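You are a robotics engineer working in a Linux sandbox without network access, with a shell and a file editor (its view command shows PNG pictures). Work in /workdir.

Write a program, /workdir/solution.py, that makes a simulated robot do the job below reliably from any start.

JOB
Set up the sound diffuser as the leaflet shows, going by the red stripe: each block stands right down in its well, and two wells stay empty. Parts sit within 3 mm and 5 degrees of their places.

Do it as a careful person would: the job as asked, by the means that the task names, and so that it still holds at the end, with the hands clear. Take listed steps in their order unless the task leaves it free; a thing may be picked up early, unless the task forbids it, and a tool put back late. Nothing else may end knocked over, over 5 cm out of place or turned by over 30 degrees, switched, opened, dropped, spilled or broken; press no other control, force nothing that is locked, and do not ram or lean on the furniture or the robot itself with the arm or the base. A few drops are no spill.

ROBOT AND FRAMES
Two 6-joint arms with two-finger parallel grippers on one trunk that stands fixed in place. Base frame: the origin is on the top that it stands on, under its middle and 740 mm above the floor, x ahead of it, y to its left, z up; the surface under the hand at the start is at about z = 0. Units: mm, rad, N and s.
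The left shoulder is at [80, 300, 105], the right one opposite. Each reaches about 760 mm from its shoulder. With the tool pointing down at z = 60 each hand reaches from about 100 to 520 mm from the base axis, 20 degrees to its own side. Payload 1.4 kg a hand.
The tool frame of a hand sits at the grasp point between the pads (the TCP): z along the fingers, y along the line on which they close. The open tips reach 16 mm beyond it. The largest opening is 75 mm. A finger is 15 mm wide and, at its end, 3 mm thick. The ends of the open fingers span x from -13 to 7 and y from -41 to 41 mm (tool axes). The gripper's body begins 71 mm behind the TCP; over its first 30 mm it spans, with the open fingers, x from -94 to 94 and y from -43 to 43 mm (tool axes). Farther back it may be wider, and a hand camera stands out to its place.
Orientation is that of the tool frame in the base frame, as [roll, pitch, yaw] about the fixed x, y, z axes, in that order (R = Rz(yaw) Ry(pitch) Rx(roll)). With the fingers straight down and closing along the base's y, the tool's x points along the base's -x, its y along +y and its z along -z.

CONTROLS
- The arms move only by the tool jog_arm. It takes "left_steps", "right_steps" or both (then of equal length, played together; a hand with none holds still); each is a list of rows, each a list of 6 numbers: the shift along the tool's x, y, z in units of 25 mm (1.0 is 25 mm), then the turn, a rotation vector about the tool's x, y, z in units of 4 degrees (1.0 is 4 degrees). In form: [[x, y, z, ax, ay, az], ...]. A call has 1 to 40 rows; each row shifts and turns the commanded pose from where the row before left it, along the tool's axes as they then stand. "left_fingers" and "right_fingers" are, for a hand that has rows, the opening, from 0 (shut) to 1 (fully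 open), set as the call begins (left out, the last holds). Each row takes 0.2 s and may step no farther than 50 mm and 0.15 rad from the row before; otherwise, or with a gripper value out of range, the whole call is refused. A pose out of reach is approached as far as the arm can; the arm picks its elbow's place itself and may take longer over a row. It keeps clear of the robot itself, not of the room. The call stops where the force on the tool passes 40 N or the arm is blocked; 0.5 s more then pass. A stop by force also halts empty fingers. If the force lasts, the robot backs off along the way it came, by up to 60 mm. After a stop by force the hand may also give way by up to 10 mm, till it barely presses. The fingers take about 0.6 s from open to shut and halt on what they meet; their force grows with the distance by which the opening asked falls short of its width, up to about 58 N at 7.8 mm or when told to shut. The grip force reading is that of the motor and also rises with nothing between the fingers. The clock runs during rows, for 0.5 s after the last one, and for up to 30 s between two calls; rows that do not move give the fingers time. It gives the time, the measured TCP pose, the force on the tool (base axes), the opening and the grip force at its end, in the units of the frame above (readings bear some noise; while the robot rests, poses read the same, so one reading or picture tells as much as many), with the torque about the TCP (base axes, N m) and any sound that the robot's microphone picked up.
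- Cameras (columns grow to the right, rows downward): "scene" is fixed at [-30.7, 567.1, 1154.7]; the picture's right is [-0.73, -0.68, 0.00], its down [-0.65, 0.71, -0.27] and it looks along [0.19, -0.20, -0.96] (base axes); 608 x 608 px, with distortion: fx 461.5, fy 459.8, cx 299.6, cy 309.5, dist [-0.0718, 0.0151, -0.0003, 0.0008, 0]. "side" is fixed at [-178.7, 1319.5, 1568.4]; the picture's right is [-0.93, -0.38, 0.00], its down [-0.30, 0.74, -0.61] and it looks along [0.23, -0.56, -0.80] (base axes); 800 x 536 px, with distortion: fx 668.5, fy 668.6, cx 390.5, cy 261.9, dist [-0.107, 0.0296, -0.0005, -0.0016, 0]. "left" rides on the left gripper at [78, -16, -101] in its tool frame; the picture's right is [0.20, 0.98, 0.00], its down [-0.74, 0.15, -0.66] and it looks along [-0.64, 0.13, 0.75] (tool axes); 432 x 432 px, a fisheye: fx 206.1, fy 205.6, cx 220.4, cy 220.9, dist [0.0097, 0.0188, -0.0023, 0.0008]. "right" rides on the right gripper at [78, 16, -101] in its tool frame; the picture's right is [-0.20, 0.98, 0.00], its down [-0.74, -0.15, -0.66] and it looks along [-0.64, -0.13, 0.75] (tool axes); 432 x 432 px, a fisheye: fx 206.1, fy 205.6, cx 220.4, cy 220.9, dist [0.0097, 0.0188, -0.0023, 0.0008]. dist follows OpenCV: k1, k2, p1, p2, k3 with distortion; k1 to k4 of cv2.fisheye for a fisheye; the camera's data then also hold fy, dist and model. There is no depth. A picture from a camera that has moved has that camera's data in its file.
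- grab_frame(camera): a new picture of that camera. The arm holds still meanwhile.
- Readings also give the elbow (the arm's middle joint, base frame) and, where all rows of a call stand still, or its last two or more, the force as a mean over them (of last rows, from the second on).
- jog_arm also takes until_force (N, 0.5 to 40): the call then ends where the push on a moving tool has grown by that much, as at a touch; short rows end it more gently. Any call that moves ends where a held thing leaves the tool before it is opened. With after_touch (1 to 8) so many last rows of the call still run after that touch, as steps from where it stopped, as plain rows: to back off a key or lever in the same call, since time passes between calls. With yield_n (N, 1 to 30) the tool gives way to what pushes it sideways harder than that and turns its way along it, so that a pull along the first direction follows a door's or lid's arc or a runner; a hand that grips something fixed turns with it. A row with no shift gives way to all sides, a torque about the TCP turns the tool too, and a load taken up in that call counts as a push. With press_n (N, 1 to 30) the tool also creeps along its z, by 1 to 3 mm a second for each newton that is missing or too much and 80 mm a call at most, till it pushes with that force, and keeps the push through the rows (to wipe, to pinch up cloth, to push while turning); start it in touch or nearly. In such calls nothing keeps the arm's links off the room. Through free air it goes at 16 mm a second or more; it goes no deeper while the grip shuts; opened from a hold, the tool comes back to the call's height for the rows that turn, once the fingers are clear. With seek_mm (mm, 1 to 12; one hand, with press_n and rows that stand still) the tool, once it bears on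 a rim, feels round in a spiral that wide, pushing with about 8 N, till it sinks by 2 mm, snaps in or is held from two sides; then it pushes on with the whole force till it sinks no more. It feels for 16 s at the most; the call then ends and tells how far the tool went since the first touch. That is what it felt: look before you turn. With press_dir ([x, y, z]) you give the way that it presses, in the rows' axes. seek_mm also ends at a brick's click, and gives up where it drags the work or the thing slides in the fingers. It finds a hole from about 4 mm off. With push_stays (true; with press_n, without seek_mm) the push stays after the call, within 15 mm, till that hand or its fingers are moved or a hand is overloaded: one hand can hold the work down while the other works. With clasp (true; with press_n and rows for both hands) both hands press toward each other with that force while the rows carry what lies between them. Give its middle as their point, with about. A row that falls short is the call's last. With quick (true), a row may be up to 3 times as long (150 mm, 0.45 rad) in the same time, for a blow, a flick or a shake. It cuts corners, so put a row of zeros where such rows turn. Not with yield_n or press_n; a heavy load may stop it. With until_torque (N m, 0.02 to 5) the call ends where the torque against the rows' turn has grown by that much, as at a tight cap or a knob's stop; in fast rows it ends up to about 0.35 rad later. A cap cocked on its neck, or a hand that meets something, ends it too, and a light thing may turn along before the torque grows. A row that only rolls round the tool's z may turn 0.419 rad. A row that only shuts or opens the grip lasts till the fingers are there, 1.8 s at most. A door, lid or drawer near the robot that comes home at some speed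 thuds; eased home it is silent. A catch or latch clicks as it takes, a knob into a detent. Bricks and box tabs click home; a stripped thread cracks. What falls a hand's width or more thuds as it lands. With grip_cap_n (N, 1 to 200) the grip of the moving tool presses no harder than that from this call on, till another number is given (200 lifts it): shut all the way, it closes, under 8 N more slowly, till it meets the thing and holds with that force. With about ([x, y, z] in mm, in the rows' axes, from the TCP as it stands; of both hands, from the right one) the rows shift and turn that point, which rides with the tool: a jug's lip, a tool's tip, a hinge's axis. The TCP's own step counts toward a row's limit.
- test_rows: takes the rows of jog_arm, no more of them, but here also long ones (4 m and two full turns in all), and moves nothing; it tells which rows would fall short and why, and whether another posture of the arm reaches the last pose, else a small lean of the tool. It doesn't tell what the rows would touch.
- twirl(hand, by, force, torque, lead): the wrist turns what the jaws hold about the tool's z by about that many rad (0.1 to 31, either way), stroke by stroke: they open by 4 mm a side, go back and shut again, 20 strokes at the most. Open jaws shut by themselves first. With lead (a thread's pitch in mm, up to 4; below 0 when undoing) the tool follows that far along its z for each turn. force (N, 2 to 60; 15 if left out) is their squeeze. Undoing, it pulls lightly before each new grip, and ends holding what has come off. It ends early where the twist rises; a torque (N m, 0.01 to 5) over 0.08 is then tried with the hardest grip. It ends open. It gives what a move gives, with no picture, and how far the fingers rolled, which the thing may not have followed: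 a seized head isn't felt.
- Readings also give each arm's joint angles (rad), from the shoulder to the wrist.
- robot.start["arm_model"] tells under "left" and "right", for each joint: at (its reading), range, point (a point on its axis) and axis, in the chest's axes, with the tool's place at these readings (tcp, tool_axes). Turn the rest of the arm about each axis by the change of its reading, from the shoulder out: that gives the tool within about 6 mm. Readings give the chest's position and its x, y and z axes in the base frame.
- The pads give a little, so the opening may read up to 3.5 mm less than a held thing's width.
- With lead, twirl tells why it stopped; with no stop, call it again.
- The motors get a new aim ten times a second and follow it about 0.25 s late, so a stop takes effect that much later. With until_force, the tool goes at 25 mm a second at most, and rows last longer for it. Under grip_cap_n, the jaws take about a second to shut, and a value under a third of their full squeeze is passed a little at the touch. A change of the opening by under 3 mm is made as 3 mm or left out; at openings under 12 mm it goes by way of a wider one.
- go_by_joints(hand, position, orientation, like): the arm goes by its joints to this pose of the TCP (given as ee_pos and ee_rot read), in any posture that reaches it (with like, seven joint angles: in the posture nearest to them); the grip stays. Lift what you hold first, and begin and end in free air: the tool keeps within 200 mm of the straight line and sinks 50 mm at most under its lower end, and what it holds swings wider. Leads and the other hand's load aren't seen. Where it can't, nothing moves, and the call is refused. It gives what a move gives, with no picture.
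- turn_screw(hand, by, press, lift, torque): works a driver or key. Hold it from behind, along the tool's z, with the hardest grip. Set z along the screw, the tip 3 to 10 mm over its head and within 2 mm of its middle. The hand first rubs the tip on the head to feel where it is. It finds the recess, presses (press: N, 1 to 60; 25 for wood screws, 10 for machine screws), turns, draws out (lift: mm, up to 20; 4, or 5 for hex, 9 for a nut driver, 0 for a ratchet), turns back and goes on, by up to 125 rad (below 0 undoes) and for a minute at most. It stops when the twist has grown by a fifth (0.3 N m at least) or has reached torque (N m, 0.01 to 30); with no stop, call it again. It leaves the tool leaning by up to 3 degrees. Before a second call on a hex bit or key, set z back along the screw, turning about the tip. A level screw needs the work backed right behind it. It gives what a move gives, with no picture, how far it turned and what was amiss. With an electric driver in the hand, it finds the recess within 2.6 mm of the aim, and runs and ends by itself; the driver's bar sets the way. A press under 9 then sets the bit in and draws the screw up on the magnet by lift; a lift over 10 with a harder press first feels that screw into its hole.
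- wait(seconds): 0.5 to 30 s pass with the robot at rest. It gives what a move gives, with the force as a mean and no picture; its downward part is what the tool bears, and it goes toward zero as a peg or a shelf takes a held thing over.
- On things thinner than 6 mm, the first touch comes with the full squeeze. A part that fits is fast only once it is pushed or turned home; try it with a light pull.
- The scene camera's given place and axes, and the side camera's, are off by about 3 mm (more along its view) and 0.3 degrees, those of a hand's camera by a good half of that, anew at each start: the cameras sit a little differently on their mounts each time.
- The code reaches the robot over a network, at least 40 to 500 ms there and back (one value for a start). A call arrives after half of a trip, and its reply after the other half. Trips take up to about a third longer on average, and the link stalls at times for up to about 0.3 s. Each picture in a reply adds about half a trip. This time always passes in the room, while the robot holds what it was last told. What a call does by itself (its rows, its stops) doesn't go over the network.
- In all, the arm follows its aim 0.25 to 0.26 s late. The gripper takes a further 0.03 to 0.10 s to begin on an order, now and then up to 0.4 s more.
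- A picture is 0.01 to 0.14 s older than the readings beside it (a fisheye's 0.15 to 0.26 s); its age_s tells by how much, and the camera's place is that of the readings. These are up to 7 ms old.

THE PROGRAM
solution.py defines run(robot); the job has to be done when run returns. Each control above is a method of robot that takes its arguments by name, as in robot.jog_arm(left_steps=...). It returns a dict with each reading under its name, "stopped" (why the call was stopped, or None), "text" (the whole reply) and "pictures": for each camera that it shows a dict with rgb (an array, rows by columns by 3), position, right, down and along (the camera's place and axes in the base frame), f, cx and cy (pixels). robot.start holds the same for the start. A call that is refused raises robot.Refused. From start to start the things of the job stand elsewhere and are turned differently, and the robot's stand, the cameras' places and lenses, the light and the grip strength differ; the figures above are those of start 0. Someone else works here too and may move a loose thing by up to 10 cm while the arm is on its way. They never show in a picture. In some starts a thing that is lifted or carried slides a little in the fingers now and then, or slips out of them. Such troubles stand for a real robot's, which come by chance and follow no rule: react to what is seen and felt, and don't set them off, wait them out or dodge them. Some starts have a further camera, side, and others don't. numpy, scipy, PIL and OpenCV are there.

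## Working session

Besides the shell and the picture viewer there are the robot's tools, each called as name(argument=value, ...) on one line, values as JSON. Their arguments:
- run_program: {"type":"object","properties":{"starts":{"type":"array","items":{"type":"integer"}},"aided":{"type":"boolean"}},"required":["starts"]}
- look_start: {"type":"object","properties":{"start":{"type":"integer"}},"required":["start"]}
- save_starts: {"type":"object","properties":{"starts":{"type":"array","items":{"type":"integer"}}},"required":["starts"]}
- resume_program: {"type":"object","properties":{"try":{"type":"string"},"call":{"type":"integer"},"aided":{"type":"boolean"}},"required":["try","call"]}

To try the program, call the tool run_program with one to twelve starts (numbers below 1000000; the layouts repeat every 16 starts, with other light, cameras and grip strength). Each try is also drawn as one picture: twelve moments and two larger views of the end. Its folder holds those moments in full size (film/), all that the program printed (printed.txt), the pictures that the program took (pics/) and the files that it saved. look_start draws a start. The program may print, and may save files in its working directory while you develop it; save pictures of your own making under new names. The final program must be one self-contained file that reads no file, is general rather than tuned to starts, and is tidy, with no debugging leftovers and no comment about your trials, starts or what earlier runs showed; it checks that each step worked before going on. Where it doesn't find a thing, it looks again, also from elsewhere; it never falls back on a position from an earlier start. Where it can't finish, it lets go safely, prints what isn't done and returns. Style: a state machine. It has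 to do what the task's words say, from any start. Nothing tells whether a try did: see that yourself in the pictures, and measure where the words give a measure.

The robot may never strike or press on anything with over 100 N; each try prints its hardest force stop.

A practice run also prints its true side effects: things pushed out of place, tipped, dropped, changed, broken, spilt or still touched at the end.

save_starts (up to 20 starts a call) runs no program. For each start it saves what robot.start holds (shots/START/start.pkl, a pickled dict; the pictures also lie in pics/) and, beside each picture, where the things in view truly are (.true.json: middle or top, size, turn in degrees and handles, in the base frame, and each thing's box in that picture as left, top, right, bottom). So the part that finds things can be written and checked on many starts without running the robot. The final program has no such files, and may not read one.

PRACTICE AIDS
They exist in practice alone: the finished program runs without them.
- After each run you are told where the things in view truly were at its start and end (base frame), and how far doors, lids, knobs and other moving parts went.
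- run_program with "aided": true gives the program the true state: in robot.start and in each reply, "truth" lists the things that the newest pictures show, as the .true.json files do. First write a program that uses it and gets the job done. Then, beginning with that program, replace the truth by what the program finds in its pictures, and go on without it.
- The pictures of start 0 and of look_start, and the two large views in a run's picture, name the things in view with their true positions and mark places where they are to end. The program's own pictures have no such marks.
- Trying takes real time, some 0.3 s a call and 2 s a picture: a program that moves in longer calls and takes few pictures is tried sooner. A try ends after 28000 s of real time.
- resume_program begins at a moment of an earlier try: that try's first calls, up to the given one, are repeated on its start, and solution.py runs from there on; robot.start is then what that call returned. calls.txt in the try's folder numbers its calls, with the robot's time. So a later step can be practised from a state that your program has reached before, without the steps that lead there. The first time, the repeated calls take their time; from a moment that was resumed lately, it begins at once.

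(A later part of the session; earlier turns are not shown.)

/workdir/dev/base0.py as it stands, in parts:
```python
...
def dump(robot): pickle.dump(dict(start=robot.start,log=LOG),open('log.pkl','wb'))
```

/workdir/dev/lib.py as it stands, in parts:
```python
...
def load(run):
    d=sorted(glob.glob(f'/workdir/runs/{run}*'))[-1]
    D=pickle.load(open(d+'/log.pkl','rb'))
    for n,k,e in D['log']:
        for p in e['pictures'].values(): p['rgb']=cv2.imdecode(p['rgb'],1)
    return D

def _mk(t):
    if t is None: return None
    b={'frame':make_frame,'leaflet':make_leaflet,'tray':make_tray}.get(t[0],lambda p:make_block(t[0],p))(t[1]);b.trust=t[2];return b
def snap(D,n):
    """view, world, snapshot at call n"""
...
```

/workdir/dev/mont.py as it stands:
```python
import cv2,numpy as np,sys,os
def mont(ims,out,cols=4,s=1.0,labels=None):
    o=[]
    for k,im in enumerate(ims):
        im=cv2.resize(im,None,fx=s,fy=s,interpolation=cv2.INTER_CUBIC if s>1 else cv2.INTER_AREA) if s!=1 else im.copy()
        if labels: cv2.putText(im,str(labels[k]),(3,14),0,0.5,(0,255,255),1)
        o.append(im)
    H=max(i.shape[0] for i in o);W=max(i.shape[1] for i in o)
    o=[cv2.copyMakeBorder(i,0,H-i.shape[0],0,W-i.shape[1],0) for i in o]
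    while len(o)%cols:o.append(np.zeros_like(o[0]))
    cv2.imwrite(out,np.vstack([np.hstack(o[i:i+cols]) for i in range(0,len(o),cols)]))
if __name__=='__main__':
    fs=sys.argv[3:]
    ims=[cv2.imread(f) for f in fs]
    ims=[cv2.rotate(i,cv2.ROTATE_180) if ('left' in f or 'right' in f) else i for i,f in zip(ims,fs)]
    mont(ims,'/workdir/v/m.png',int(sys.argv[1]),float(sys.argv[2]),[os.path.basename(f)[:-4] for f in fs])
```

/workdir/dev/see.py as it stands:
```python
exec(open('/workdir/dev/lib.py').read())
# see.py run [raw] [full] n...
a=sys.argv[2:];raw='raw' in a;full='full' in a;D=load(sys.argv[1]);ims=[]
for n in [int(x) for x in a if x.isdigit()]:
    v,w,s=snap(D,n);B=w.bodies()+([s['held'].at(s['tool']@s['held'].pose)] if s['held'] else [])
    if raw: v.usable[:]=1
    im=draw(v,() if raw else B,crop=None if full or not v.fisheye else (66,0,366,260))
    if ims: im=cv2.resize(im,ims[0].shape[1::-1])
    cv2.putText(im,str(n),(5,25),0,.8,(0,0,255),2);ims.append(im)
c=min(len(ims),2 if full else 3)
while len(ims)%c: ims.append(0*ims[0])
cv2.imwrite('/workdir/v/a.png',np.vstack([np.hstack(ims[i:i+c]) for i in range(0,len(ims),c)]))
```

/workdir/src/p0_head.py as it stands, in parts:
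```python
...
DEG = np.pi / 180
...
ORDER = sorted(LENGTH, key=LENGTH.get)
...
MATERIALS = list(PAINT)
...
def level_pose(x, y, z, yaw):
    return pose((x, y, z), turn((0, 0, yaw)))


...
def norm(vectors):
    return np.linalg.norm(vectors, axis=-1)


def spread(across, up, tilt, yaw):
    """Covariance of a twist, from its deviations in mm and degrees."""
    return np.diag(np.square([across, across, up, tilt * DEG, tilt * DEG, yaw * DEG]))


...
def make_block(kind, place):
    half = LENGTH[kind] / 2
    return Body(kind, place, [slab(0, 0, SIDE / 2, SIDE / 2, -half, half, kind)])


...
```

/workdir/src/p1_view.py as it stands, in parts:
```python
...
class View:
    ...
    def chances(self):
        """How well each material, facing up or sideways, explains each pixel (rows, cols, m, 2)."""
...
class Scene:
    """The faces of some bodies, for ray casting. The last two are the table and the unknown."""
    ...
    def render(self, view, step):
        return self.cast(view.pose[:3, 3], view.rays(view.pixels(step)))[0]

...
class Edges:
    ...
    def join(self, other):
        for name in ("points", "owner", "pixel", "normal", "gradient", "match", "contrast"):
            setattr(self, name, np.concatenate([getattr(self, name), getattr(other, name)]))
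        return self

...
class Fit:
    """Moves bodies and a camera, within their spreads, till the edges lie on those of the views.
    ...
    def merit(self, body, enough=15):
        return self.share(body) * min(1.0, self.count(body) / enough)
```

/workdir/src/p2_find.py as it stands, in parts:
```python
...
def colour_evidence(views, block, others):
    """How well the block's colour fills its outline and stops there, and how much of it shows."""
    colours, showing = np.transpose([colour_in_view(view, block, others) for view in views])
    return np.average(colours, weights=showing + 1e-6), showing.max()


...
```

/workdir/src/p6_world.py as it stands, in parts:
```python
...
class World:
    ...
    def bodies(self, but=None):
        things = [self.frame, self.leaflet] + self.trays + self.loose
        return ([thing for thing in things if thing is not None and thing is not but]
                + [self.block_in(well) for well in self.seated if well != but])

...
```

```bash
cd /workdir && cat src/p3*.py src/p4*.py src/p5*.py
```

```text
# ---------------------------------------------------------------- the arm's geometry

class Kinematics:
    """Forward and inverse kinematics of one arm, from the robot's own arm model."""

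    JOINTS = [0, 1, 3, 4, 5, 6]
    HAND_MIDDLE = (-35, 0, -110)

    def __init__(self, start, hand):
        model = start["arm_model"][hand]
        chest = np.array(start["chest position"], float)
        self.at, self.limits, self.points, self.axes = (
            np.array(model[key], float)[self.JOINTS] for key in ("at", "range", "point", "axis"))
        self.points += chest
        self.axes /= norm(self.axes)[:, None]
        tool_axes = Rotation.from_matrix(np.array(model["tool_axes"], float).T).as_matrix()
        self.tool = pose(model["tcp"] + chest, tool_axes)
        self.base = self.points[0] * (1, 1, 0)
        cross = self.points[5] + self.axes[5] * ((self.points[4] - self.points[5]) @ self.axes[5])
        self.cross = apply(inverse(self.tool), cross)
        self.heading = np.arctan2(*(cross - self.base)[1::-1])
        plane = np.array([np.cos(self.heading), np.sin(self.heading), 1j])
        self.shoulder = (self.points[1] - self.base) @ plane
        self.links = np.diff(np.vstack([self.points[1:4], cross]), axis=0) @ plane
        self.pitch = np.angle(self.axes[4] @ plane)
        self.skews = np.array([np.cross(np.eye(3), axis) for axis in self.axes])

    def frames(self, joints):
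        """How each link has moved from the model's posture (..., 6, 4, 4)."""
        angles = (np.asarray(joints) - self.at)[..., None, None]
        axes = (np.eye(3) + np.sin(angles) * self.skews
                + (1 - np.cos(angles)) * (self.skews @ self.skews))
        out = np.zeros(axes.shape[:-2] + (4, 4))
        out[..., :3, :3], out[..., 3, 3] = axes, 1
        out[..., :3, 3] = self.points - (axes @ self.points[..., None])[..., 0]
        for k in range(1, 6):
            out[..., k, :, :] = out[..., k - 1, :, :] @ out[..., k, :, :]
        return out

    def forward(self, joints):
        return self.frames(joints)[..., 5, :, :] @ self.tool

    def inverse(self, T):
        """Joint angles for tool poses (..., 4, 4), elbow up; NaN where the arm is too short."""
        axes = T[..., :3, :3] @ self.tool[:3, :3].T
        cross = T[..., :3, :3] @ self.cross + T[..., :3, 3] - self.base
        heading = np.arctan2(cross[..., 1], cross[..., 0])
        cos, sin = np.cos(heading), np.sin(heading)
        plane, normal = np.stack([cos, sin, 1j + 0 * cos], -1), np.stack([-sin, cos, 0 * cos], -1)
        roll_axis, mark = axes @ self.axes[5], axes @ self.axes[4]
        yaw_axis = np.cross(normal, roll_axis)
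        pitch = wrap(self.pitch - np.angle((yaw_axis * plane).sum(-1)))
        reach = (cross * plane).sum(-1) - self.links[2] * np.exp(-1j * pitch) - self.shoulder
        upper, fore = np.abs(self.links[:2])
        with np.errstate(invalid="ignore"):
            lift = np.arccos((upper ** 2 + np.abs(reach) ** 2 - fore ** 2)
                             / (2 * upper * np.abs(reach)))
            elbow = upper * np.exp(1j * (np.angle(reach) + lift))
            first = -np.angle(elbow / self.links[0])
            second = -np.angle((reach - elbow) / self.links[1])
        return self.at + np.stack([
            wrap(heading - self.heading) * np.sign(self.axes[0, 2]),
            first, second - first, pitch - second,
            np.arcsin(self.axes[3] @ self.axes[5])
            - np.arcsin(np.clip((normal * roll_axis).sum(-1), -1, 1)),
            np.arctan2((np.cross(yaw_axis, mark) * roll_axis).sum(-1), (yaw_axis * mark).sum(-1)),
        ], -1)

    def levers(self, joints):
        """The lever with which the hand's weight turns each joint."""
        frames = self.frames(joints)
        axes = (frames[..., :3, :3] @ self.axes[..., None])[..., 0]
        points = (frames[..., :3, :3] @ self.points[..., None])[..., 0] + frames[..., :3, 3]
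        weight = (frames[..., 5:, :3, :] @ self.tool) @ (*self.HAND_MIDDLE, 1)
        return np.cross(weight - points, axes)[..., 2]

    def outline(self, joints):
        """Balls (middle, radius) that cover the arm."""
        frames = self.frames(joints)
        knots = [self.base] + [apply(frames[k], self.points[k]) for k in (1, 2, 3, 4)]
        knots += list(apply(frames[5] @ self.tool, [(-44, 0, -150), (-44, 0, -80), (-10, 0, -10),
                                                    (0, 0, -100), (82, -16, -105)]))
        radii = [55, 50, 65, 45, 55, 70, 100, 60, 25, 45]
        balls = np.column_stack([knots, radii])
        return np.vstack([np.linspace(a, b, 10) for a, b in zip(balls, balls[1:])])

    def slack(self, joints):
        """How far the nearest joint is from its end."""
        room = np.minimum(joints - self.limits[:, 0], self.limits[:, 1] - joints).min(-1)
        return np.nan_to_num(room, nan=-1.0)


def tool_axes(heading, lean):
    """Fingers down, closing across the heading, their tips swung towards it by lean."""
    return turn((0, 0, heading)) @ turn((0, -lean, 0)) @ np.diag([-1.0, 1.0, -1.0])



class Calibration:
    """What lies between the arm's readings and the truth.

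    errors holds six offsets of the joints, a twist of the arm's mounting, a twist of the hand
    camera on its mount, and the share by which the arm sags more than usual.
    """

    PRIOR = np.r_[np.array([1.5, 1.5, 1.5, 3.5, 3.5, 3.5]) * DEG,
                  8, 8, 5, np.array([0.5, 1.5, 0.1]) * DEG, 2, 2, 2, [0.25 * DEG] * 3, 0.3]
    PLAY = spread(0.8, 0.6, 0.2, 0.25)
    SAG = np.array([0, 0.025, 0, 0.135, 0.075, 0]) / 1000  # for each mm of the hand's lever

    def __init__(self, kin, camera):
        self.kin, self.mount = kin, inverse(kin.tool) @ camera
        self.forget()

    def forget(self):
        self.errors, self.covariance = 0 * self.PRIOR, np.diag(self.PRIOR ** 2)
        self.sightings = []

    def _offsets(self, joints, errors):
        return errors[:6] + (1 + errors[18]) * self.SAG * self.kin.levers(joints)

    def _mounting(self, errors):
        """The arm's true pose, such that errors[6:9] is the tool's offset at the start."""
        axes = turn(errors[9:12])
        bent = self.kin.forward(self.kin.at + self._offsets(self.kin.at, errors))[:3, 3]
        return pose(self.kin.tool[:3, 3] + errors[6:9] - axes @ bent, axes)

    def tool(self, joints, errors=None):
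        """True tool poses for joint readings."""
        errors = self.errors if errors is None else errors
        return self._mounting(errors) @ self.kin.forward(joints + self._offsets(joints, errors))

    def joints(self, tool):
        """Joint readings for true tool poses."""
        true = self.kin.inverse(inverse(self._mounting(self.errors)) @ tool)
        return true - self._offsets(true - self.errors[:6], self.errors)

    def camera(self, joints, errors=None):
        errors = self.errors if errors is None else errors
        return self.tool(joints, errors) @ nudged(self.mount, errors[12:18])

    def _jacobian(self, joints):
        here = self.camera(joints)
        return np.column_stack([twist_between(here, self.camera(joints, self.errors + step))
                                for step in np.diag(self.PRIOR / 100)]) / (self.PRIOR / 100)

    def doubt(self, joints):
        """Covariance of the camera's pose."""
        J = self._jacobian(joints)
        return J @ self.covariance @ J.T + self.PLAY

    def learn(self, joints, camera):
        """Takes in where the camera truly was; returns the worst misfit so far, in deviations."""
        self.sightings.append((joints, camera))
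        weight = np.diag(self.PLAY) ** -0.5
        for _ in range(3):
            J = np.vstack([weight[:, None] * self._jacobian(q) for q, _ in self.sightings])
            misfit = np.concatenate([weight * twist_between(self.camera(q), seen)
                                     for q, seen in self.sightings])
            self.covariance = np.linalg.inv(J.T @ J + np.diag(self.PRIOR ** -2))
            self.errors = self.errors + self.covariance @ (J.T @ misfit
                                                           - self.errors / self.PRIOR ** 2)
        return np.abs(misfit).max()


class Arm:
    """Moves one arm along paths of joint readings, making up for the joints' friction."""

    FULL_OPENING = 75.0
    FRICTION = np.array([7, 7, 10, 8, 8, 8]) / 1000
    SHAKE = np.array([10, 7, -9, 14, 14, 14]) / 1000
    EASY_REACH = 240.0  # beyond it, the friction of shoulder and elbow grows with their load
    SETTLING = (2, -1.8, 1.6, -1.4, 1.2, -1, 0.8, -0.6, 0.3, 0, 0)

    def __init__(self, robot, hand):
        self.robot, self.hand = robot, hand
        self.kin = Kinematics(robot.start, hand)
        self.calibration = Calibration(self.kin, View(robot.start["pictures"][hand]).pose)
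        self._read(robot.start)
        self.aim = self.kin.tool

    def _read(self, reply):
        axes = Rotation.from_euler("xyz", reply[self.hand + "_ee_rot"]).as_matrix()
        self.joints = self.kin.inverse(pose(reply[self.hand + "_ee_pos"], axes))
        self.opening = reply[self.hand + "_width"]
        self.reply = reply

    @property
    def tool(self):
        return self.calibration.tool(self.joints)

    def _play(self, aims):
        """Sends one row for each set of joint angles; False if the arm didn't get through."""
        for first in range(0, len(aims), 40):
            poses = [self.aim, *self.kin.forward(aims[first:first + 40])]
            steps = [inverse(a) @ b for a, b in zip(poses, poses[1:])]
            rows = [np.r_[T[:3, 3] / 25, turn_of(T[:3, :3]) / (4 * DEG)].tolist() for T in steps]
            try:
                reply = self.robot.jog_arm(**{self.hand + "_steps": rows})
            except self.robot.Refused:
                return False
            self._read(reply)
            self.aim = poses[-1]
            if reply["stopped"] or any("out of reach" in key for key in reply):
                self.aim = self.kin.forward(self.joints)
                return False
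        return True

    def _paced(self, leg, pace):
        """Joint angles along a leg, row by row, starting and ending gently."""
        poses = self.kin.forward(leg)
        steps = np.array([twist_between(a, b) for a, b in zip(poses, poses[1:])])
        length = np.maximum(norm(steps[:, :3]), 280 * norm(steps[:, 3:]))
        length = np.r_[0, np.cumsum(length + 1e-6)]
        rows = int(np.pi / 2 * length[-1] / pace) + 1
        marks = length[-1] * np.sin(np.arange(1, rows + 1) / rows * np.pi / 2) ** 2
        return np.column_stack([np.interp(marks, length, angles) for angles in leg.T])

    def follow(self, legs, pace, shake=0.0, settle=True):
        """Goes along the legs at up to pace mm a row; False if the arm was stopped.

        A slight shake of the joints frees them of their friction. With settle one fades out at
        the end, and with shake one lasts all the way.
        """
        path = np.vstack([self._paced(leg, pace) for leg in legs])
        if shake:
            lead = np.outer(shake * (-1.0) ** np.arange(len(path), 0, -1), self.SHAKE)
        else:
            lead = self.FRICTION * np.clip(1000 * np.diff(path, 1, 0, [self.joints]), -1, 1)
        settling = self.SETTLING if settle else (0,)
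        lead = np.vstack([lead, np.outer(settling, self.SHAKE)])
        path = np.vstack([path] + [path[-1]] * len(settling))
        reach = norm((self.kin.forward(path)[:, :3, 3] - self.kin.base)[:, :2])
        lead[:, 1:3] *= np.maximum(1, reach / self.EASY_REACH)[:, None]
        return self._play(path + lead)

    def short_of(self, joints):
        return norm((self.kin.forward(joints) - self.kin.forward(self.joints))[:3, 3])

    def trim(self):
        """Brings the aim in line with where the arm has settled; False if something holds it."""
        error = twist_between(self.aim, self.kin.forward(self.joints))
        size = norm(error[:3])
        self.aim = nudged(self.aim, error * np.repeat((0.4, 0.2), 3) / max(1, size / 6))
        return size < 15

    def fingers(self, opening):
        share = float(np.clip(opening / self.FULL_OPENING, 0, 1))
        self._read(self.robot.jog_arm(**{self.hand + "_steps": [[0.0] * 6] * 3,
                                         self.hand + "_fingers": share}))

    def look(self):
        """A view of the hand camera at its calibrated pose."""
        view = View(self.robot.grab_frame(camera=self.hand)["pictures"][self.hand])
        self.joints = self.kin.inverse(view.pose @ inverse(self.calibration.mount))
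        view.pose = self.calibration.camera(self.joints)
        view.mask_gripper(self.tool, self.opening)
        return view


# ---------------------------------------------------------------- planning

CAMERA_CASE = pose((80, -16, -104), turn((-0.6, -0.49, 1.3)))
PICK_OPENING, RELEASE_OPENING = 48.0, 46.0
HOVER = 42.0
TRAVEL_GAP, LEAST_GAP = 15.0, 2.0

# Ways to hold a block, by its end or from its side: the fingers' lean from its axis, the grasp
# point's depth below its end, and that point's setback from the axis.
GRASPS = np.array([*itertools.product(range(-28, 90, 4), (3, 9, 15), (0, 7)),
                   *itertools.product(range(40, 91, 5), (18, 30, 60), (7, 13, 19)),
                   *itertools.product(range(-85, -39, 5), (18, 30, 60), (-7, -13, -19))]
                  ) * (DEG, 1, 1)
GRASP_MERIT = (0.1 * np.minimum(GRASPS[:, 1] - 15, 0) - 0.015 * np.square(GRASPS[:, 2])
               - np.minimum(12 * np.square(GRASPS[:, 0] - 10 * DEG), 8))


def grasp_poses(kind):
    """The tool's pose in a block, for each grasp."""
    return np.array([pose((-setback, 0, max(0, LENGTH[kind] / 2 - depth)), tool_axes(0, lean))
                     for lean, depth, setback in GRASPS])


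def hand_cloud(opening):
    """Points on the fingers, the gripper's body and the camera (tool frame)."""
    parts = [box_skin((-94, -43, -101), (8, 43, -71), 11),
             box_skin((-80, -36, -200), (-8, 36, -110), 24),
             apply(CAMERA_CASE, box_skin((-17, -14, -12), (17, 14, 12), 9))]
    for z in np.arange(FINGER_TIP, -71, -7):
        back = np.interp(z, (-58, FINGER_TIP), (-92, -4))
        thickness = np.interp(z, (-54, -36, FINGER_TIP), (24, 21, 3))
        section = box_skin((back, opening / 2, z), (7, opening / 2 + thickness, z), 11)
        parts += [section, section * (1, -1, 1)]
    return np.vstack(parts)


def clearance(tools, cloud, bodies, enough=25.0):
    """For each tool pose, the gap between a cloud that it carries and the table or any body."""
    points = cloud @ tools[:, :3, :3].transpose(0, 2, 1) + tools[:, None, :3, 3]
    gaps = np.minimum(points[..., 2], enough)
    low, high = points.min(1), points.max(1)
    for body in bodies:
        corners = body.corners()
        start, end = corners.min(0) - enough, corners.max(0) + enough
        for k in np.flatnonzero(((high > start) & (low < end)).all(1)):
            near = ((points[k] > start) & (points[k] < end)).all(1)
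            gaps[k, near] = np.minimum(gaps[k, near], body.distance(points[k, near]))
    return gaps.min(1)


def raised(tools, height):
    """Tool poses drawn back from a grasp: upwards, but along the faces that the fingers hold."""
    across = tools[..., :3, 1]
    up = (0, 0, 1) - across * across[..., 2:]
    out = tools.copy()
    out[..., :3, 3] += height * up / (norm(up)[..., None] + 1e-9)
    return out


class Planner:
    """Finds grasps and clear paths for an arm. Merits are zero at best and -inf if impossible."""

    def __init__(self, calibration):
        self.calibration, self.kin = calibration, calibration.kin
        self.failures = []  # tool poses that have been tried in vain

    def possible(self, joints, spare=1.0):
        """Whether the joints are in their ranges and the hand camera is clear of the arm."""
        frames = self.kin.frames(np.nan_to_num(joints))
        camera, shoulder, elbow = (
            frames[..., link, :3, :3] @ point + frames[..., link, :3, 3] for link, point in
            ((5, apply(self.kin.tool, self.calibration.mount[:3, 3])),
             (1, self.kin.points[1]), (1, self.kin.points[2])))
        clear = self.kin.slack(joints) > 0.01 + 0.03 * spare
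        for end, least in ((self.kin.base, 77.0), (elbow, 53.0)):
            link, offset = end - shoulder, camera - shoulder
            share = np.clip((offset * link).sum(-1) / (link * link).sum(-1), 0, 1)
            clear &= norm(offset - share[..., None] * link) > least + 5 * spare
        return clear & (joints[..., 2] < 2.7 - 0.05 * spare)

    def bearing(self, point):
        return np.arctan2(*(point - self.kin.base)[1::-1])

    def eased(self, tool, pivot=(0, 0, 0), spare=1.0):
        """Joints for a pose, leant outwards about the pivot as far as need be; None if in vain."""
        point = apply(tool, pivot)
        axis = turn((0, 0, self.bearing(point))) @ (0, -1, 0)
        leans = np.tile(np.eye(4), (46, 1, 1))
        leans[:, :3, :3] = turn(np.outer(np.arange(46) * 1.5 * DEG, axis))
        joints = self.calibration.joints(pose(point) @ leans @ pose(-point) @ tool)
        possible = np.flatnonzero(self.possible(joints, spare))
        return joints[possible[0]] if len(possible) else None

    def posture(self, radius, bearing, z, lean=10 * DEG):
        place = self.kin.base + turn((0, 0, bearing)) @ (radius, 0, z)
        return self.eased(pose(place, tool_axes(bearing, lean)))

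    def column(self, joints, pivot, top):
        """Joints that take the pivot straight up to the height top, or as far as it goes."""
        tool, path = self.calibration.tool(joints), [joints]
        rise = max(0.0, top - apply(tool, pivot)[2])
        for height in np.linspace(0, rise, int(np.ceil(rise / 10)) + 1)[1:]:
            joints = self.eased(shifted(tool, (0, 0, height)), pivot, 0.5)
            if joints is None:
                break
            path.append(joints)

    def line(self, joints, goal, pivot):
        """Joints that take the pivot straight to where a pose has it; None if the arm can't."""
        way = apply(self.calibration.tool(joints), pivot) - apply(goal, pivot)
        path = [self.eased(shifted(goal, share * way), pivot, 0)
                for share in np.linspace(1, 0, int(norm(way) / 6) + 2)[1:]]
        return None if any(step is None for step in path) else np.array([joints] + path)

    def route(self, start, goal, cloud, pivot, bodies):
        """Legs up, across and down between two postures, as low as is safe; None if none is."""
        best, best_gap = None, 4.0
        for top in np.arange(40, 290, 15):
            up, down = self.column(start, pivot, top), self.column(goal, pivot, top)[::-1]
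            across = np.linspace(up[-1], down[0], int(norm(up[-1] - down[0]) / 0.04) + 2)
            if not self.possible(across[2:-1], 0).all():
                continue
            gap = clearance(self.calibration.tool(across), cloud, bodies).min()
            if gap > best_gap:
                best, best_gap = [leg for leg in (up, across, down) if len(leg) > 1], gap
            if gap >= TRAVEL_GAP:
                break
        return best

    def rate(self, tools, bodies, opening, rise):
        """The merit of each pose: how well the hand fits there and can rise straight from it."""
        flat = tools.reshape(-1, 4, 4)
        merit, joints = np.full(len(flat), -np.inf), self.calibration.joints(flat)
        possible = self.possible(joints) & self.possible(self.calibration.joints(raised(flat, 25)))
        flat, joints = flat[possible], joints[possible]
        gaps = clearance(flat, hand_cloud(opening), bodies, LEAST_GAP + 10) - LEAST_GAP
        flaws = 25 - 8 * np.sqrt(np.abs(gaps)) + np.abs(joints[:, 5])
        flaws += 10 * np.maximum(0.2 - self.kin.slack(joints), 0)
        for height in np.linspace(25, rise, 5)[1:]:
            flaws += 3 * ~self.possible(self.calibration.joints(raised(flat, height)))
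        for failure in self.failures:
            change = (flat - failure) / (0.5, 0.5, 0.5, 30)
            flaws += 10 * np.exp(-np.square(change).sum((1, 2)))
        merit[possible] = np.where(gaps > 0, -flaws, -np.inf)
        return merit.reshape(tools.shape[:-2])

    def rate_grasps(self, block, bodies, opening, rise):
        """For each grasp, its merit from the best side of the block, and the tool's pose there."""
        tools = (block.pose @ SYMMETRIES)[:, None] @ grasp_poses(block.kind)
        merit = self.rate(tools, bodies, opening, rise)
        fits = np.isfinite(merit)
        eyes = (raised(tools[fits], HOVER) @ CAMERA_CASE)[:, :3, 3]
        sight = np.linspace(eyes, tools[fits][:, :3, 3], 14)[:-2]
        hidden = np.min([body.distance(sight).min(0) for body in bodies], 0) < 4
        merit[fits] -= 5 * hidden
        return merit.max(0) + GRASP_MERIT, tools[merit.argmax(0), np.arange(len(GRASPS))]

    def rate_wells(self, world, wells, but=None):
        """The merit of each grasp at each of these wells."""
        return np.array([self.rate_grasps(world.block_in(well), world.bodies(but), RELEASE_OPENING,
                                          world.rise(well))[0] for well in wells])

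    def rate_pick(self, world, block):
        return self.rate_grasps(block, world.obstacles(but=block), PICK_OPENING, HOVER)

    def parking_places(self, world, kind):
        """Blocks that stand or lie, turned this way and that, on the freest spots of the table."""
        bearings = np.repeat(np.arange(-58, 131, 8) * DEG, 4)
        spots = self.kin.base + np.resize((210, 260, 310, 360), (len(bearings), 1)) * np.transpose(
            [np.cos(bearings), np.sin(bearings), 0 * bearings])
        room = np.min([np.minimum(world.table.room_at(spots), 110)]
                      + [body.distance(spots) for body in world.bodies()], 0)
        room -= 0.05 * np.abs(norm(spots - self.kin.base) - 260)
        places, half = [], LENGTH[kind] / 2
        for _ in range(2):
            k = room.argmax()
            for yaw in bearings[k] + np.arange(0, 180, 30) * DEG:
                if room[k] > SIDE + 10 and yaw < bearings[k] + 80 * DEG:
                    places.append(level_pose(*spots[k, :2], half, yaw))
                if room[k] > half + 20:
                    places.append(level_pose(*spots[k, :2], SIDE / 2, yaw) @ LYING)
            room[norm(spots - spots[k]) < 120] = 0
        return [make_block(kind, place) for place in places]

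    def detours(self, world, block):
        """Places where a block can be set down and taken again in another way.

        Returns these, the merit of the best way on from each, and that of each grasp.
        """
        places = self.parking_places(world, block.kind)
        worth = self.rate_wells(world, world.open_wells(block.kind), but=block).max(0)
        merits = np.reshape([self.rate_pick(world, place)[0] for place in places], (-1, len(worth)))
        for _ in range(3):
            onward = (merits + worth).max(1) - 10
            worth = np.vstack([worth, merits + onward[:, None]]).max(0)
        return places, onward, worth
```

```bash
cd /workdir && for s in 109 111; do echo == $s; grep -E "take_stock|confirm.* -|examine|SEARCH|doubt" runs/023_start$s/log.txt | cut -c1-330 | head -30; done
```

```text
== 109
   take_stock 32 18 +w(180,90,28|2,0|1.9) +w(181,568,28|-3,0|1.8) +w(180,-178,28|5,0|1.7) +w(180,-111,27|2,0|1.7) +w(181,501,28|-8,0|1.7) +o(182,702,40|1,0|1.7) +o(181,23,40|-4,0|1.6) +o(182,634,40|6,0|1.5) +o(182,433,40|-4,0|1.5) +t(252,467,53|-1,0|1.7) +t(250,-78,52|3,0|1.6) +t(250,-145,52|-8,0|1.6) +t(181,-44,52|3,0|1.5) +b(2
   confirm 35 18  doubt o(182,702,40|1,0|1.7)
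   take_stock 35 17 -o(182,702,40|1,0|1.7) 
   confirm 37 16 -o(182,634,40|6,0|1.5) 
   take_stock 37 17 -o(182,634,40|6,0|1.5) +o(182,703,40|-1,0|1.6) 
   take_stock 39 18 +o(182,636,40|4,0|1.5) 
   confirm 41 17 -o(182,433,40|-4,0|1.5) 
   take_stock 41 17 -o(182,433,40|-4,0|1.5) 
   take_stock 43 17  
   take_stock 45 17  
   examine 58 18 +o(182,435,40|-3,1|1.4) 
SEARCH 58 -> choose 
== 111
   take_stock 32 16 +w(169,567,28|-2,0|1.5) +w(180,89,28|2,0|1.5) +w(180,-112,28|1,0|1.5) +w(169,500,28|-5,0|1.5) +w(178,-178,28|-3,0|1.4) +o(180,23,40|-5,0|1.6) +o(169,701,40|2,0|1.4) +t(240,467,53|-1,0|1.8) +t(250,-78,52|3,0|1.8) +t(250,-145,52|-4,0|1.7) +t(180,-44,52|3,0|1.7) +b(250,-11,65|5,0|1.9) +b(250,56,65|3,0|1.9) +b(23
   take_stock 35 16  
   take_stock 37 17 +o(168,636,39|4,0|1.8) 
   take_stock 39 17  
   take_stock 41 17  
   take_stock 43 17  
   examine 57 17  
   examine 64 18 +o(169,436,40|-3,1|1.3) 
SEARCH 64 -> choose 
   examine 213 13 +o(295,221,56|3,61|1.5) 
SEARCH 213 -> choose 
   examine 349 9 +t(251,-157,51|-3,0|1.5) 
SEARCH 349 -> choose 
   examine 368 9  
SEARCH 368 -> choose 
```

```bash
cd /workdir && cat > dev/t45.py <<'EOF'
exec(open('/workdir/dev/lib.py').read())
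# colour evidence and edge merit of the orange blocks on the trays
for run,ns,P in (('023_start109',(35,37,39,41,54,56,58),[(182,703,-1),(182,636,4),(182,435,-3)]),('023_start111',(32,35,37,39,41,53,55,57,60,62,64),[(169,701,2),(168,636,4),(169,436,-3)])):
    D=load(run);have={s['n'] for s in D['snaps']}
    for n in ns:
        if n not in have: continue
        v,w,s=snap(D,n);out=[]
        for x,y,a in P:
            b=make_block('orange',level_pose(x,y,40,a*DEG));oth=[o for o in w.bodies() if norm(o.centre-b.centre)>15 or o.kind!='orange']
            c,sh=colour_evidence([v],b,oth)
            f=Fit([v],[(b,spread(3,.8,.3,4))],oth,(16 if v.fisheye else 6.5,3,2),400)
            c2,_=colour_evidence([v],b,oth)
            out.append(f"col {c:.2f}/{c2:.2f} show {sh:.2f} edge {f.merit(b):.2f}")
        print(run,n,v.light,' | '.join(out))
EOF
python3 dev/t45.py; python3 dev/see.py 023_start109 raw full 35 37 41 58
```

```text
023_start109 35 [1.3  1.25 1.22] col 0.45/0.48 show 1.00 edge 0.51 | col 0.00/0.00 show 0.00 edge 0.00 | col 0.00/0.00 show 0.00 edge 0.00
023_start109 37 [1.33 1.27 1.24] col 0.77/0.75 show 1.00 edge 0.89 | col 0.18/0.18 show 1.00 edge 0.90 | col 0.00/0.00 show 0.00 edge 0.00
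023_start109 39 [1.4  1.34 1.3 ] col 0.67/0.66 show 1.00 edge 0.59 | col 0.80/0.80 show 1.00 edge 0.77 | col 0.00/0.00 show 0.00 edge 0.00
023_start109 41 [1.31 1.25 1.2 ] col 0.54/0.55 show 0.71 edge 0.93 | col 0.75/0.75 show 1.00 edge 0.77 | col 0.30/0.32 show 0.91 edge 0.96
023_start109 54 [1.39 1.34 1.31] col 0.84/0.85 show 0.88 edge 0.77 | col 0.82/0.83 show 0.86 edge 0.88 | col 0.48/0.46 show 1.00 edge 0.56
023_start109 56 [1.33 1.28 1.23] col 0.66/0.34 show 0.05 edge 0.47 | col 0.74/0.59 show 0.28 edge 0.53 | col 0.55/0.55 show 1.00 edge 0.74
023_start109 58 [1.33 1.27 1.22] col 0.85/0.85 show 0.05 edge 0.00 | col 0.00/0.00 show 0.00 edge 0.00 | col 0.90/0.90 show 1.00 edge 0.89
023_start111 32 [1.5  1.48 1.53] col 0.72/0.74 show 1.00 edge 0.73 | col 0.52/0.53 show 1.00 edge 0.44 | col 0.29/0.28 show 1.00 edge 0.17
023_start111 35 [1.45 1.39 1.44] col 0.86/0.90 show 1.00 edge 0.76 | col 0.68/0.69 show 0.12 edge 0.61 | col 0.00/0.00 show 0.00 edge 0.00
023_start111 37 [1.41 1.34 1.39] col 0.71/0.73 show 1.00 edge 0.78 | col 0.89/0.89 show 1.00 edge 0.92 | col 0.00/0.00 show 0.00 edge 0.00
023_start111 39 [1.31 1.25 1.28] col 0.87/0.86 show 0.83 edge 0.91 | col 0.88/0.90 show 1.00 edge 0.88 | col 0.00/0.00 show 0.00 edge 0.00
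023_start111 41 [1.45 1.39 1.43] col 0.00/0.00 show 0.00 edge 0.00 | col 0.00/0.00 show 0.00 edge 0.00 | col 0.00/0.00 show 0.00 edge 0.00
023_start111 53 [1.33 1.28 1.3 ] col 0.00/0.00 show 0.00 edge 0.00 | col 0.00/0.00 show 0.00 edge 0.00 | col 0.00/0.00 show 0.00 edge 0.00
023_start111 55 [1.39 1.34 1.37] col 0.00/0.00 show 0.00 edge 0.00 | col 0.00/0.00 show 0.00 edge 0.00 | col 0.00/0.00 show 0.00 edge 0.00
023_start111 57 [1.25 1.2  1.23] col 0.00/0.00 show 0.00 edge 0.00 | col 0.00/0.00 show 0.00 edge 0.00 | col 0.00/0.00 show 0.00 edge 0.00
023_start111 60 [1.44 1.38 1.43] col 0.78/0.93 show 0.33 edge 0.34 | col 0.90/0.90 show 1.00 edge 0.81 | col 0.48/0.48 show 1.00 edge 0.59
023_start111 62 [1.41 1.34 1.39] col 0.56/0.77 show 0.08 edge 0.07 | col 0.86/0.85 show 0.64 edge 0.67 | col 0.44/0.43 show 1.00 edge 0.74
023_start111 64 [1.42 1.36 1.4 ] col 0.68/0.68 show 0.65 edge 0.84 | col 0.71/0.72 show 0.81 edge 0.56 | col 0.89/0.88 show 1.00 edge 0.83
```

View /workdir/v/a.png

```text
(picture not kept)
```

```bash
cd /workdir && cat > dev/t46.py <<'EOF'
exec(open('/workdir/dev/lib.py').read())
# colours of the top faces of blocks on the trays and of tray floors, over all survey pictures of run 023
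rows=[]
for d in sorted(glob.glob('/workdir/runs/02[23]_*')):
    run=d.split('/')[-1];D=load(run)
    ref=next(s for s in D['snaps'] if 'approach' in s['by'])
    B=list(map(_mk,ref['loose']));T=list(map(_mk,ref['trays']));F=_mk(ref['frame'])
    for s in D['snaps']:
        if s['n']>ref['n'] or s['n']<28: continue
        v,w,_=snap(D,s['n'])
        sc=Scene(B+T+[F]);f=sc.render(v,1)
        inner=(ndimage.minimum_filter(f,5)==ndimage.maximum_filter(f,5))&(v.usable>0)
        for face in np.unique(f[inner]):
            m=inner&(f==face);o=sc.owner[face]
            if o<0 or m.sum()<40: continue
            mat=sc.material[face]
            rows.append(dict(run=run,n=s['n'],fish=v.fisheye,mat=MATERIALS[mat],up=sc.normal[face,2]>.6,rgb=np.median(v.rgb[m],0),light=v.light,ch=v.chances[m].sum(2).mean(0),cnt=m.sum(),owner=(B+T+[F])[o].kind))
pickle.dump(rows,open('/workdir/dev/faces.pkl','wb'))
EOF
time python3 dev/t46.py; cat > dev/t47.py <<'EOF'
exec(open('/workdir/dev/lib.py').read())
R=pickle.load(open('/workdir/dev/faces.pkl','rb'))
for mat in ORDER+['wood']:
  for up in (1,0):
    for fish in (1,0):
        r=[x for x in R if x['mat']==mat and x['up']==up and x['fish']==fish]
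        if not r: continue
        own=np.array([x['ch'][MATERIALS.index(mat)] for x in r])
        n=np.array([x['rgb']/x['light'] for x in r])
        print(mat,'top' if up else 'side','hand' if fish else 'scene',len(r),'own pct',np.percentile(own,[1,5,25,50]),'rgb',np.median(n,0),'bright',np.percentile(n.mean(1),[2,50,98]))
r=[x for x in R if x['mat']=='orange' and x['up']]
r.sort(key=lambda x:x['ch'][5])
for x in r[:25]: print(x['run'],x['n'],x['fish'],x['rgb'],x['light'],x['ch'])
EOF
python3 dev/t47.py
```

```text
white top hand 263 own pct [1. 1. 1. 1.] rgb [208.01 209.9  205.57] bright [178.   207.06 245.31]
white top scene 100 own pct [1. 1. 1. 1.] rgb [212.83 209.19 203.11] bright [169.78 206.29 240.72]
white side hand 178 own pct [0.05 0.48 0.98 1.  ] rgb [133.05 122.92 105.94] bright [ 76.2  121.72 156.44]
orange top hand 253 own pct [0.03 0.18 0.99 1.  ] rgb [201.79 143.18  81.35] bright [119.84 140.59 177.1 ]
orange top scene 80 own pct [0.05 0.35 1.   1.  ] rgb [202.39 143.52  81.92] bright [127.11 140.9  155.27]
orange side hand 305 own pct [0.82 0.92 0.99 0.99] rgb [110.14  59.11  25.53] bright [49.6  64.63 98.64]
orange side scene 1 own pct [0.99 0.99 0.99 0.99] rgb [85.49 44.75 19.94] bright [50.06 50.06 50.06]
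teal top hand 225 own pct [0.97 0.99 1.   1.  ] rgb [ 76.04 144.98 143.52] bright [ 82.35 121.72 146.21]
teal top scene 80 own pct [0.99 1.   1.   1.  ] rgb [ 75.23 143.29 141.22] bright [110.16 119.67 140.25]
teal side hand 290 own pct [0.59 0.76 0.98 0.99] rgb [37.06 73.75 70.83] bright [44.18 60.29 96.63]
teal side scene 49 own pct [0.97 0.98 0.99 0.99] rgb [38.08 73.04 71.31] bright [45.89 60.53 96.62]
brown top hand 301 own pct [0.93 0.98 1.   1.  ] rgb [112.32  84.48  68.59] bright [ 61.57  88.39 110.05]
brown top scene 100 own pct [0.98 1.   1.   1.  ] rgb [113.38  86.43  71.05] bright [ 79.69  90.38 104.26]
brown side hand 443 own pct [0.68 0.92 0.99 1.  ] rgb [62.5  45.58 34.73] bright [28.38 47.85 65.23]
brown side scene 108 own pct [0.82 0.98 1.   1.  ] rgb [66.41 46.12 34.7 ] bright [31.81 48.88 65.44]
wood top hand 155 own pct [0.85 0.89 0.95 0.99] rgb [140.35 117.5   84.64] bright [ 90.4  114.29 129.19]
wood top scene 40 own pct [0.91 0.92 0.99 1.  ] rgb [141.18 119.55  85.39] bright [ 99.64 115.67 128.95]
wood side hand 69 own pct [0.87 0.95 0.98 1.  ] rgb [57.88 44.86 27.38] bright [34.76 43.56 55.25]
023_start109 54 True [247. 203. 148.] [1.39 1.34 1.31] [0.   1.   0.   0.   0.03 0.01 0.   0.  ]
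023_start109 61 True [255. 215. 155.] [1.41 1.35 1.3 ] [0.   1.   0.   0.   0.1  0.01 0.   0.  ]
023_start111 60 True [255. 208. 156.] [1.44 1.38 1.43] [0.   1.   0.   0.   0.01 0.02 0.   0.  ]
023_start109 41 True [238. 188. 125.] [1.31 1.25 1.2 ] [0.   1.   0.   0.   0.   0.04 0.   0.  ]
023_start109 61 True [255. 210. 142.] [1.41 1.35 1.3 ] [0.   1.   0.   0.   0.01 0.04 0.   0.  ]
023_start111 50 False [255. 225. 162.] [1.49 1.46 1.51] [0.   1.   0.   0.   0.01 0.04 0.   0.  ]
023_start111 32 False [255. 224. 161.] [1.5  1.48 1.53] [0.   1.   0.   0.   0.01 0.05 0.   0.  ]
023_start109 52 False [255. 203. 132.] [1.36 1.31 1.24] [0.   1.   0.   0.   0.   0.05 0.   0.  ]
023_start102 49 True [255. 223. 159.] [1.25 1.16 1.12] [0.11 0.94 0.   0.   0.57 0.06 0.   0.  ]
023_start109 51 True [252. 200. 134.] [1.43 1.38 1.36] [0.   1.   0.   0.   0.   0.12 0.   0.  ]
023_start109 37 True [239. 187. 123.] [1.33 1.27 1.24] [0.   1.   0.   0.   0.   0.13 0.   0.  ]
023_start105 49 True [252. 205. 154.] [1.29 1.33 1.43] [0.   0.97 0.   0.   0.   0.14 0.   0.  ]
023_start109 41 True [244. 192. 128.] [1.31 1.25 1.2 ] [0.   0.94 0.   0.   0.   0.16 0.   0.  ]
023_start111 64 True [255. 210. 142.] [1.42 1.36 1.4 ] [0.   1.   0.   0.   0.   0.16 0.   0.  ]
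023_start111 64 True [255. 209. 141.] [1.42 1.36 1.4 ] [0.   1.   0.   0.   0.   0.16 0.   0.  ]
023_start111 62 True [255. 203. 140.] [1.41 1.34 1.39] [0.   1.   0.   0.   0.   0.18 0.   0.  ]
023_start102 49 True [255. 209. 135.] [1.25 1.16 1.12] [0.04 0.94 0.   0.   0.05 0.19 0.   0.  ]
023_start104 49 True [248. 188. 124.] [1.23 1.17 1.13] [0.   0.96 0.   0.   0.   0.22 0.   0.  ]
023_start107 49 True [225. 170. 110.] [1.11 1.06 1.01] [0.   0.96 0.   0.   0.   0.26 0.   0.  ]
023_start109 56 True [249. 196. 131.] [1.33 1.28 1.23] [0.   0.84 0.   0.   0.   0.31 0.   0.  ]
023_start109 35 True [231. 179. 115.] [1.3  1.25 1.22] [0.   0.98 0.   0.   0.   0.32 0.   0.  ]
023_start111 50 False [255. 211. 142.] [1.49 1.46 1.51] [0.   1.   0.   0.   0.   0.32 0.   0.  ]
023_start111 32 False [254. 210. 142.] [1.5  1.48 1.53] [0.   1.   0.   0.   0.   0.35 0.   0.  ]
023_start107 32 False [250. 190. 123.] [1.29 1.25 1.2 ] [0.   1.   0.   0.   0.   0.36 0.   0.  ]
023_start109 54 True [246. 191. 122.] [1.39 1.34 1.31] [0.   1.   0.   0.   0.   0.39 0.   0.  ]
real	1m53.538s
user	1m52.568s
sys	0m0.826s
```

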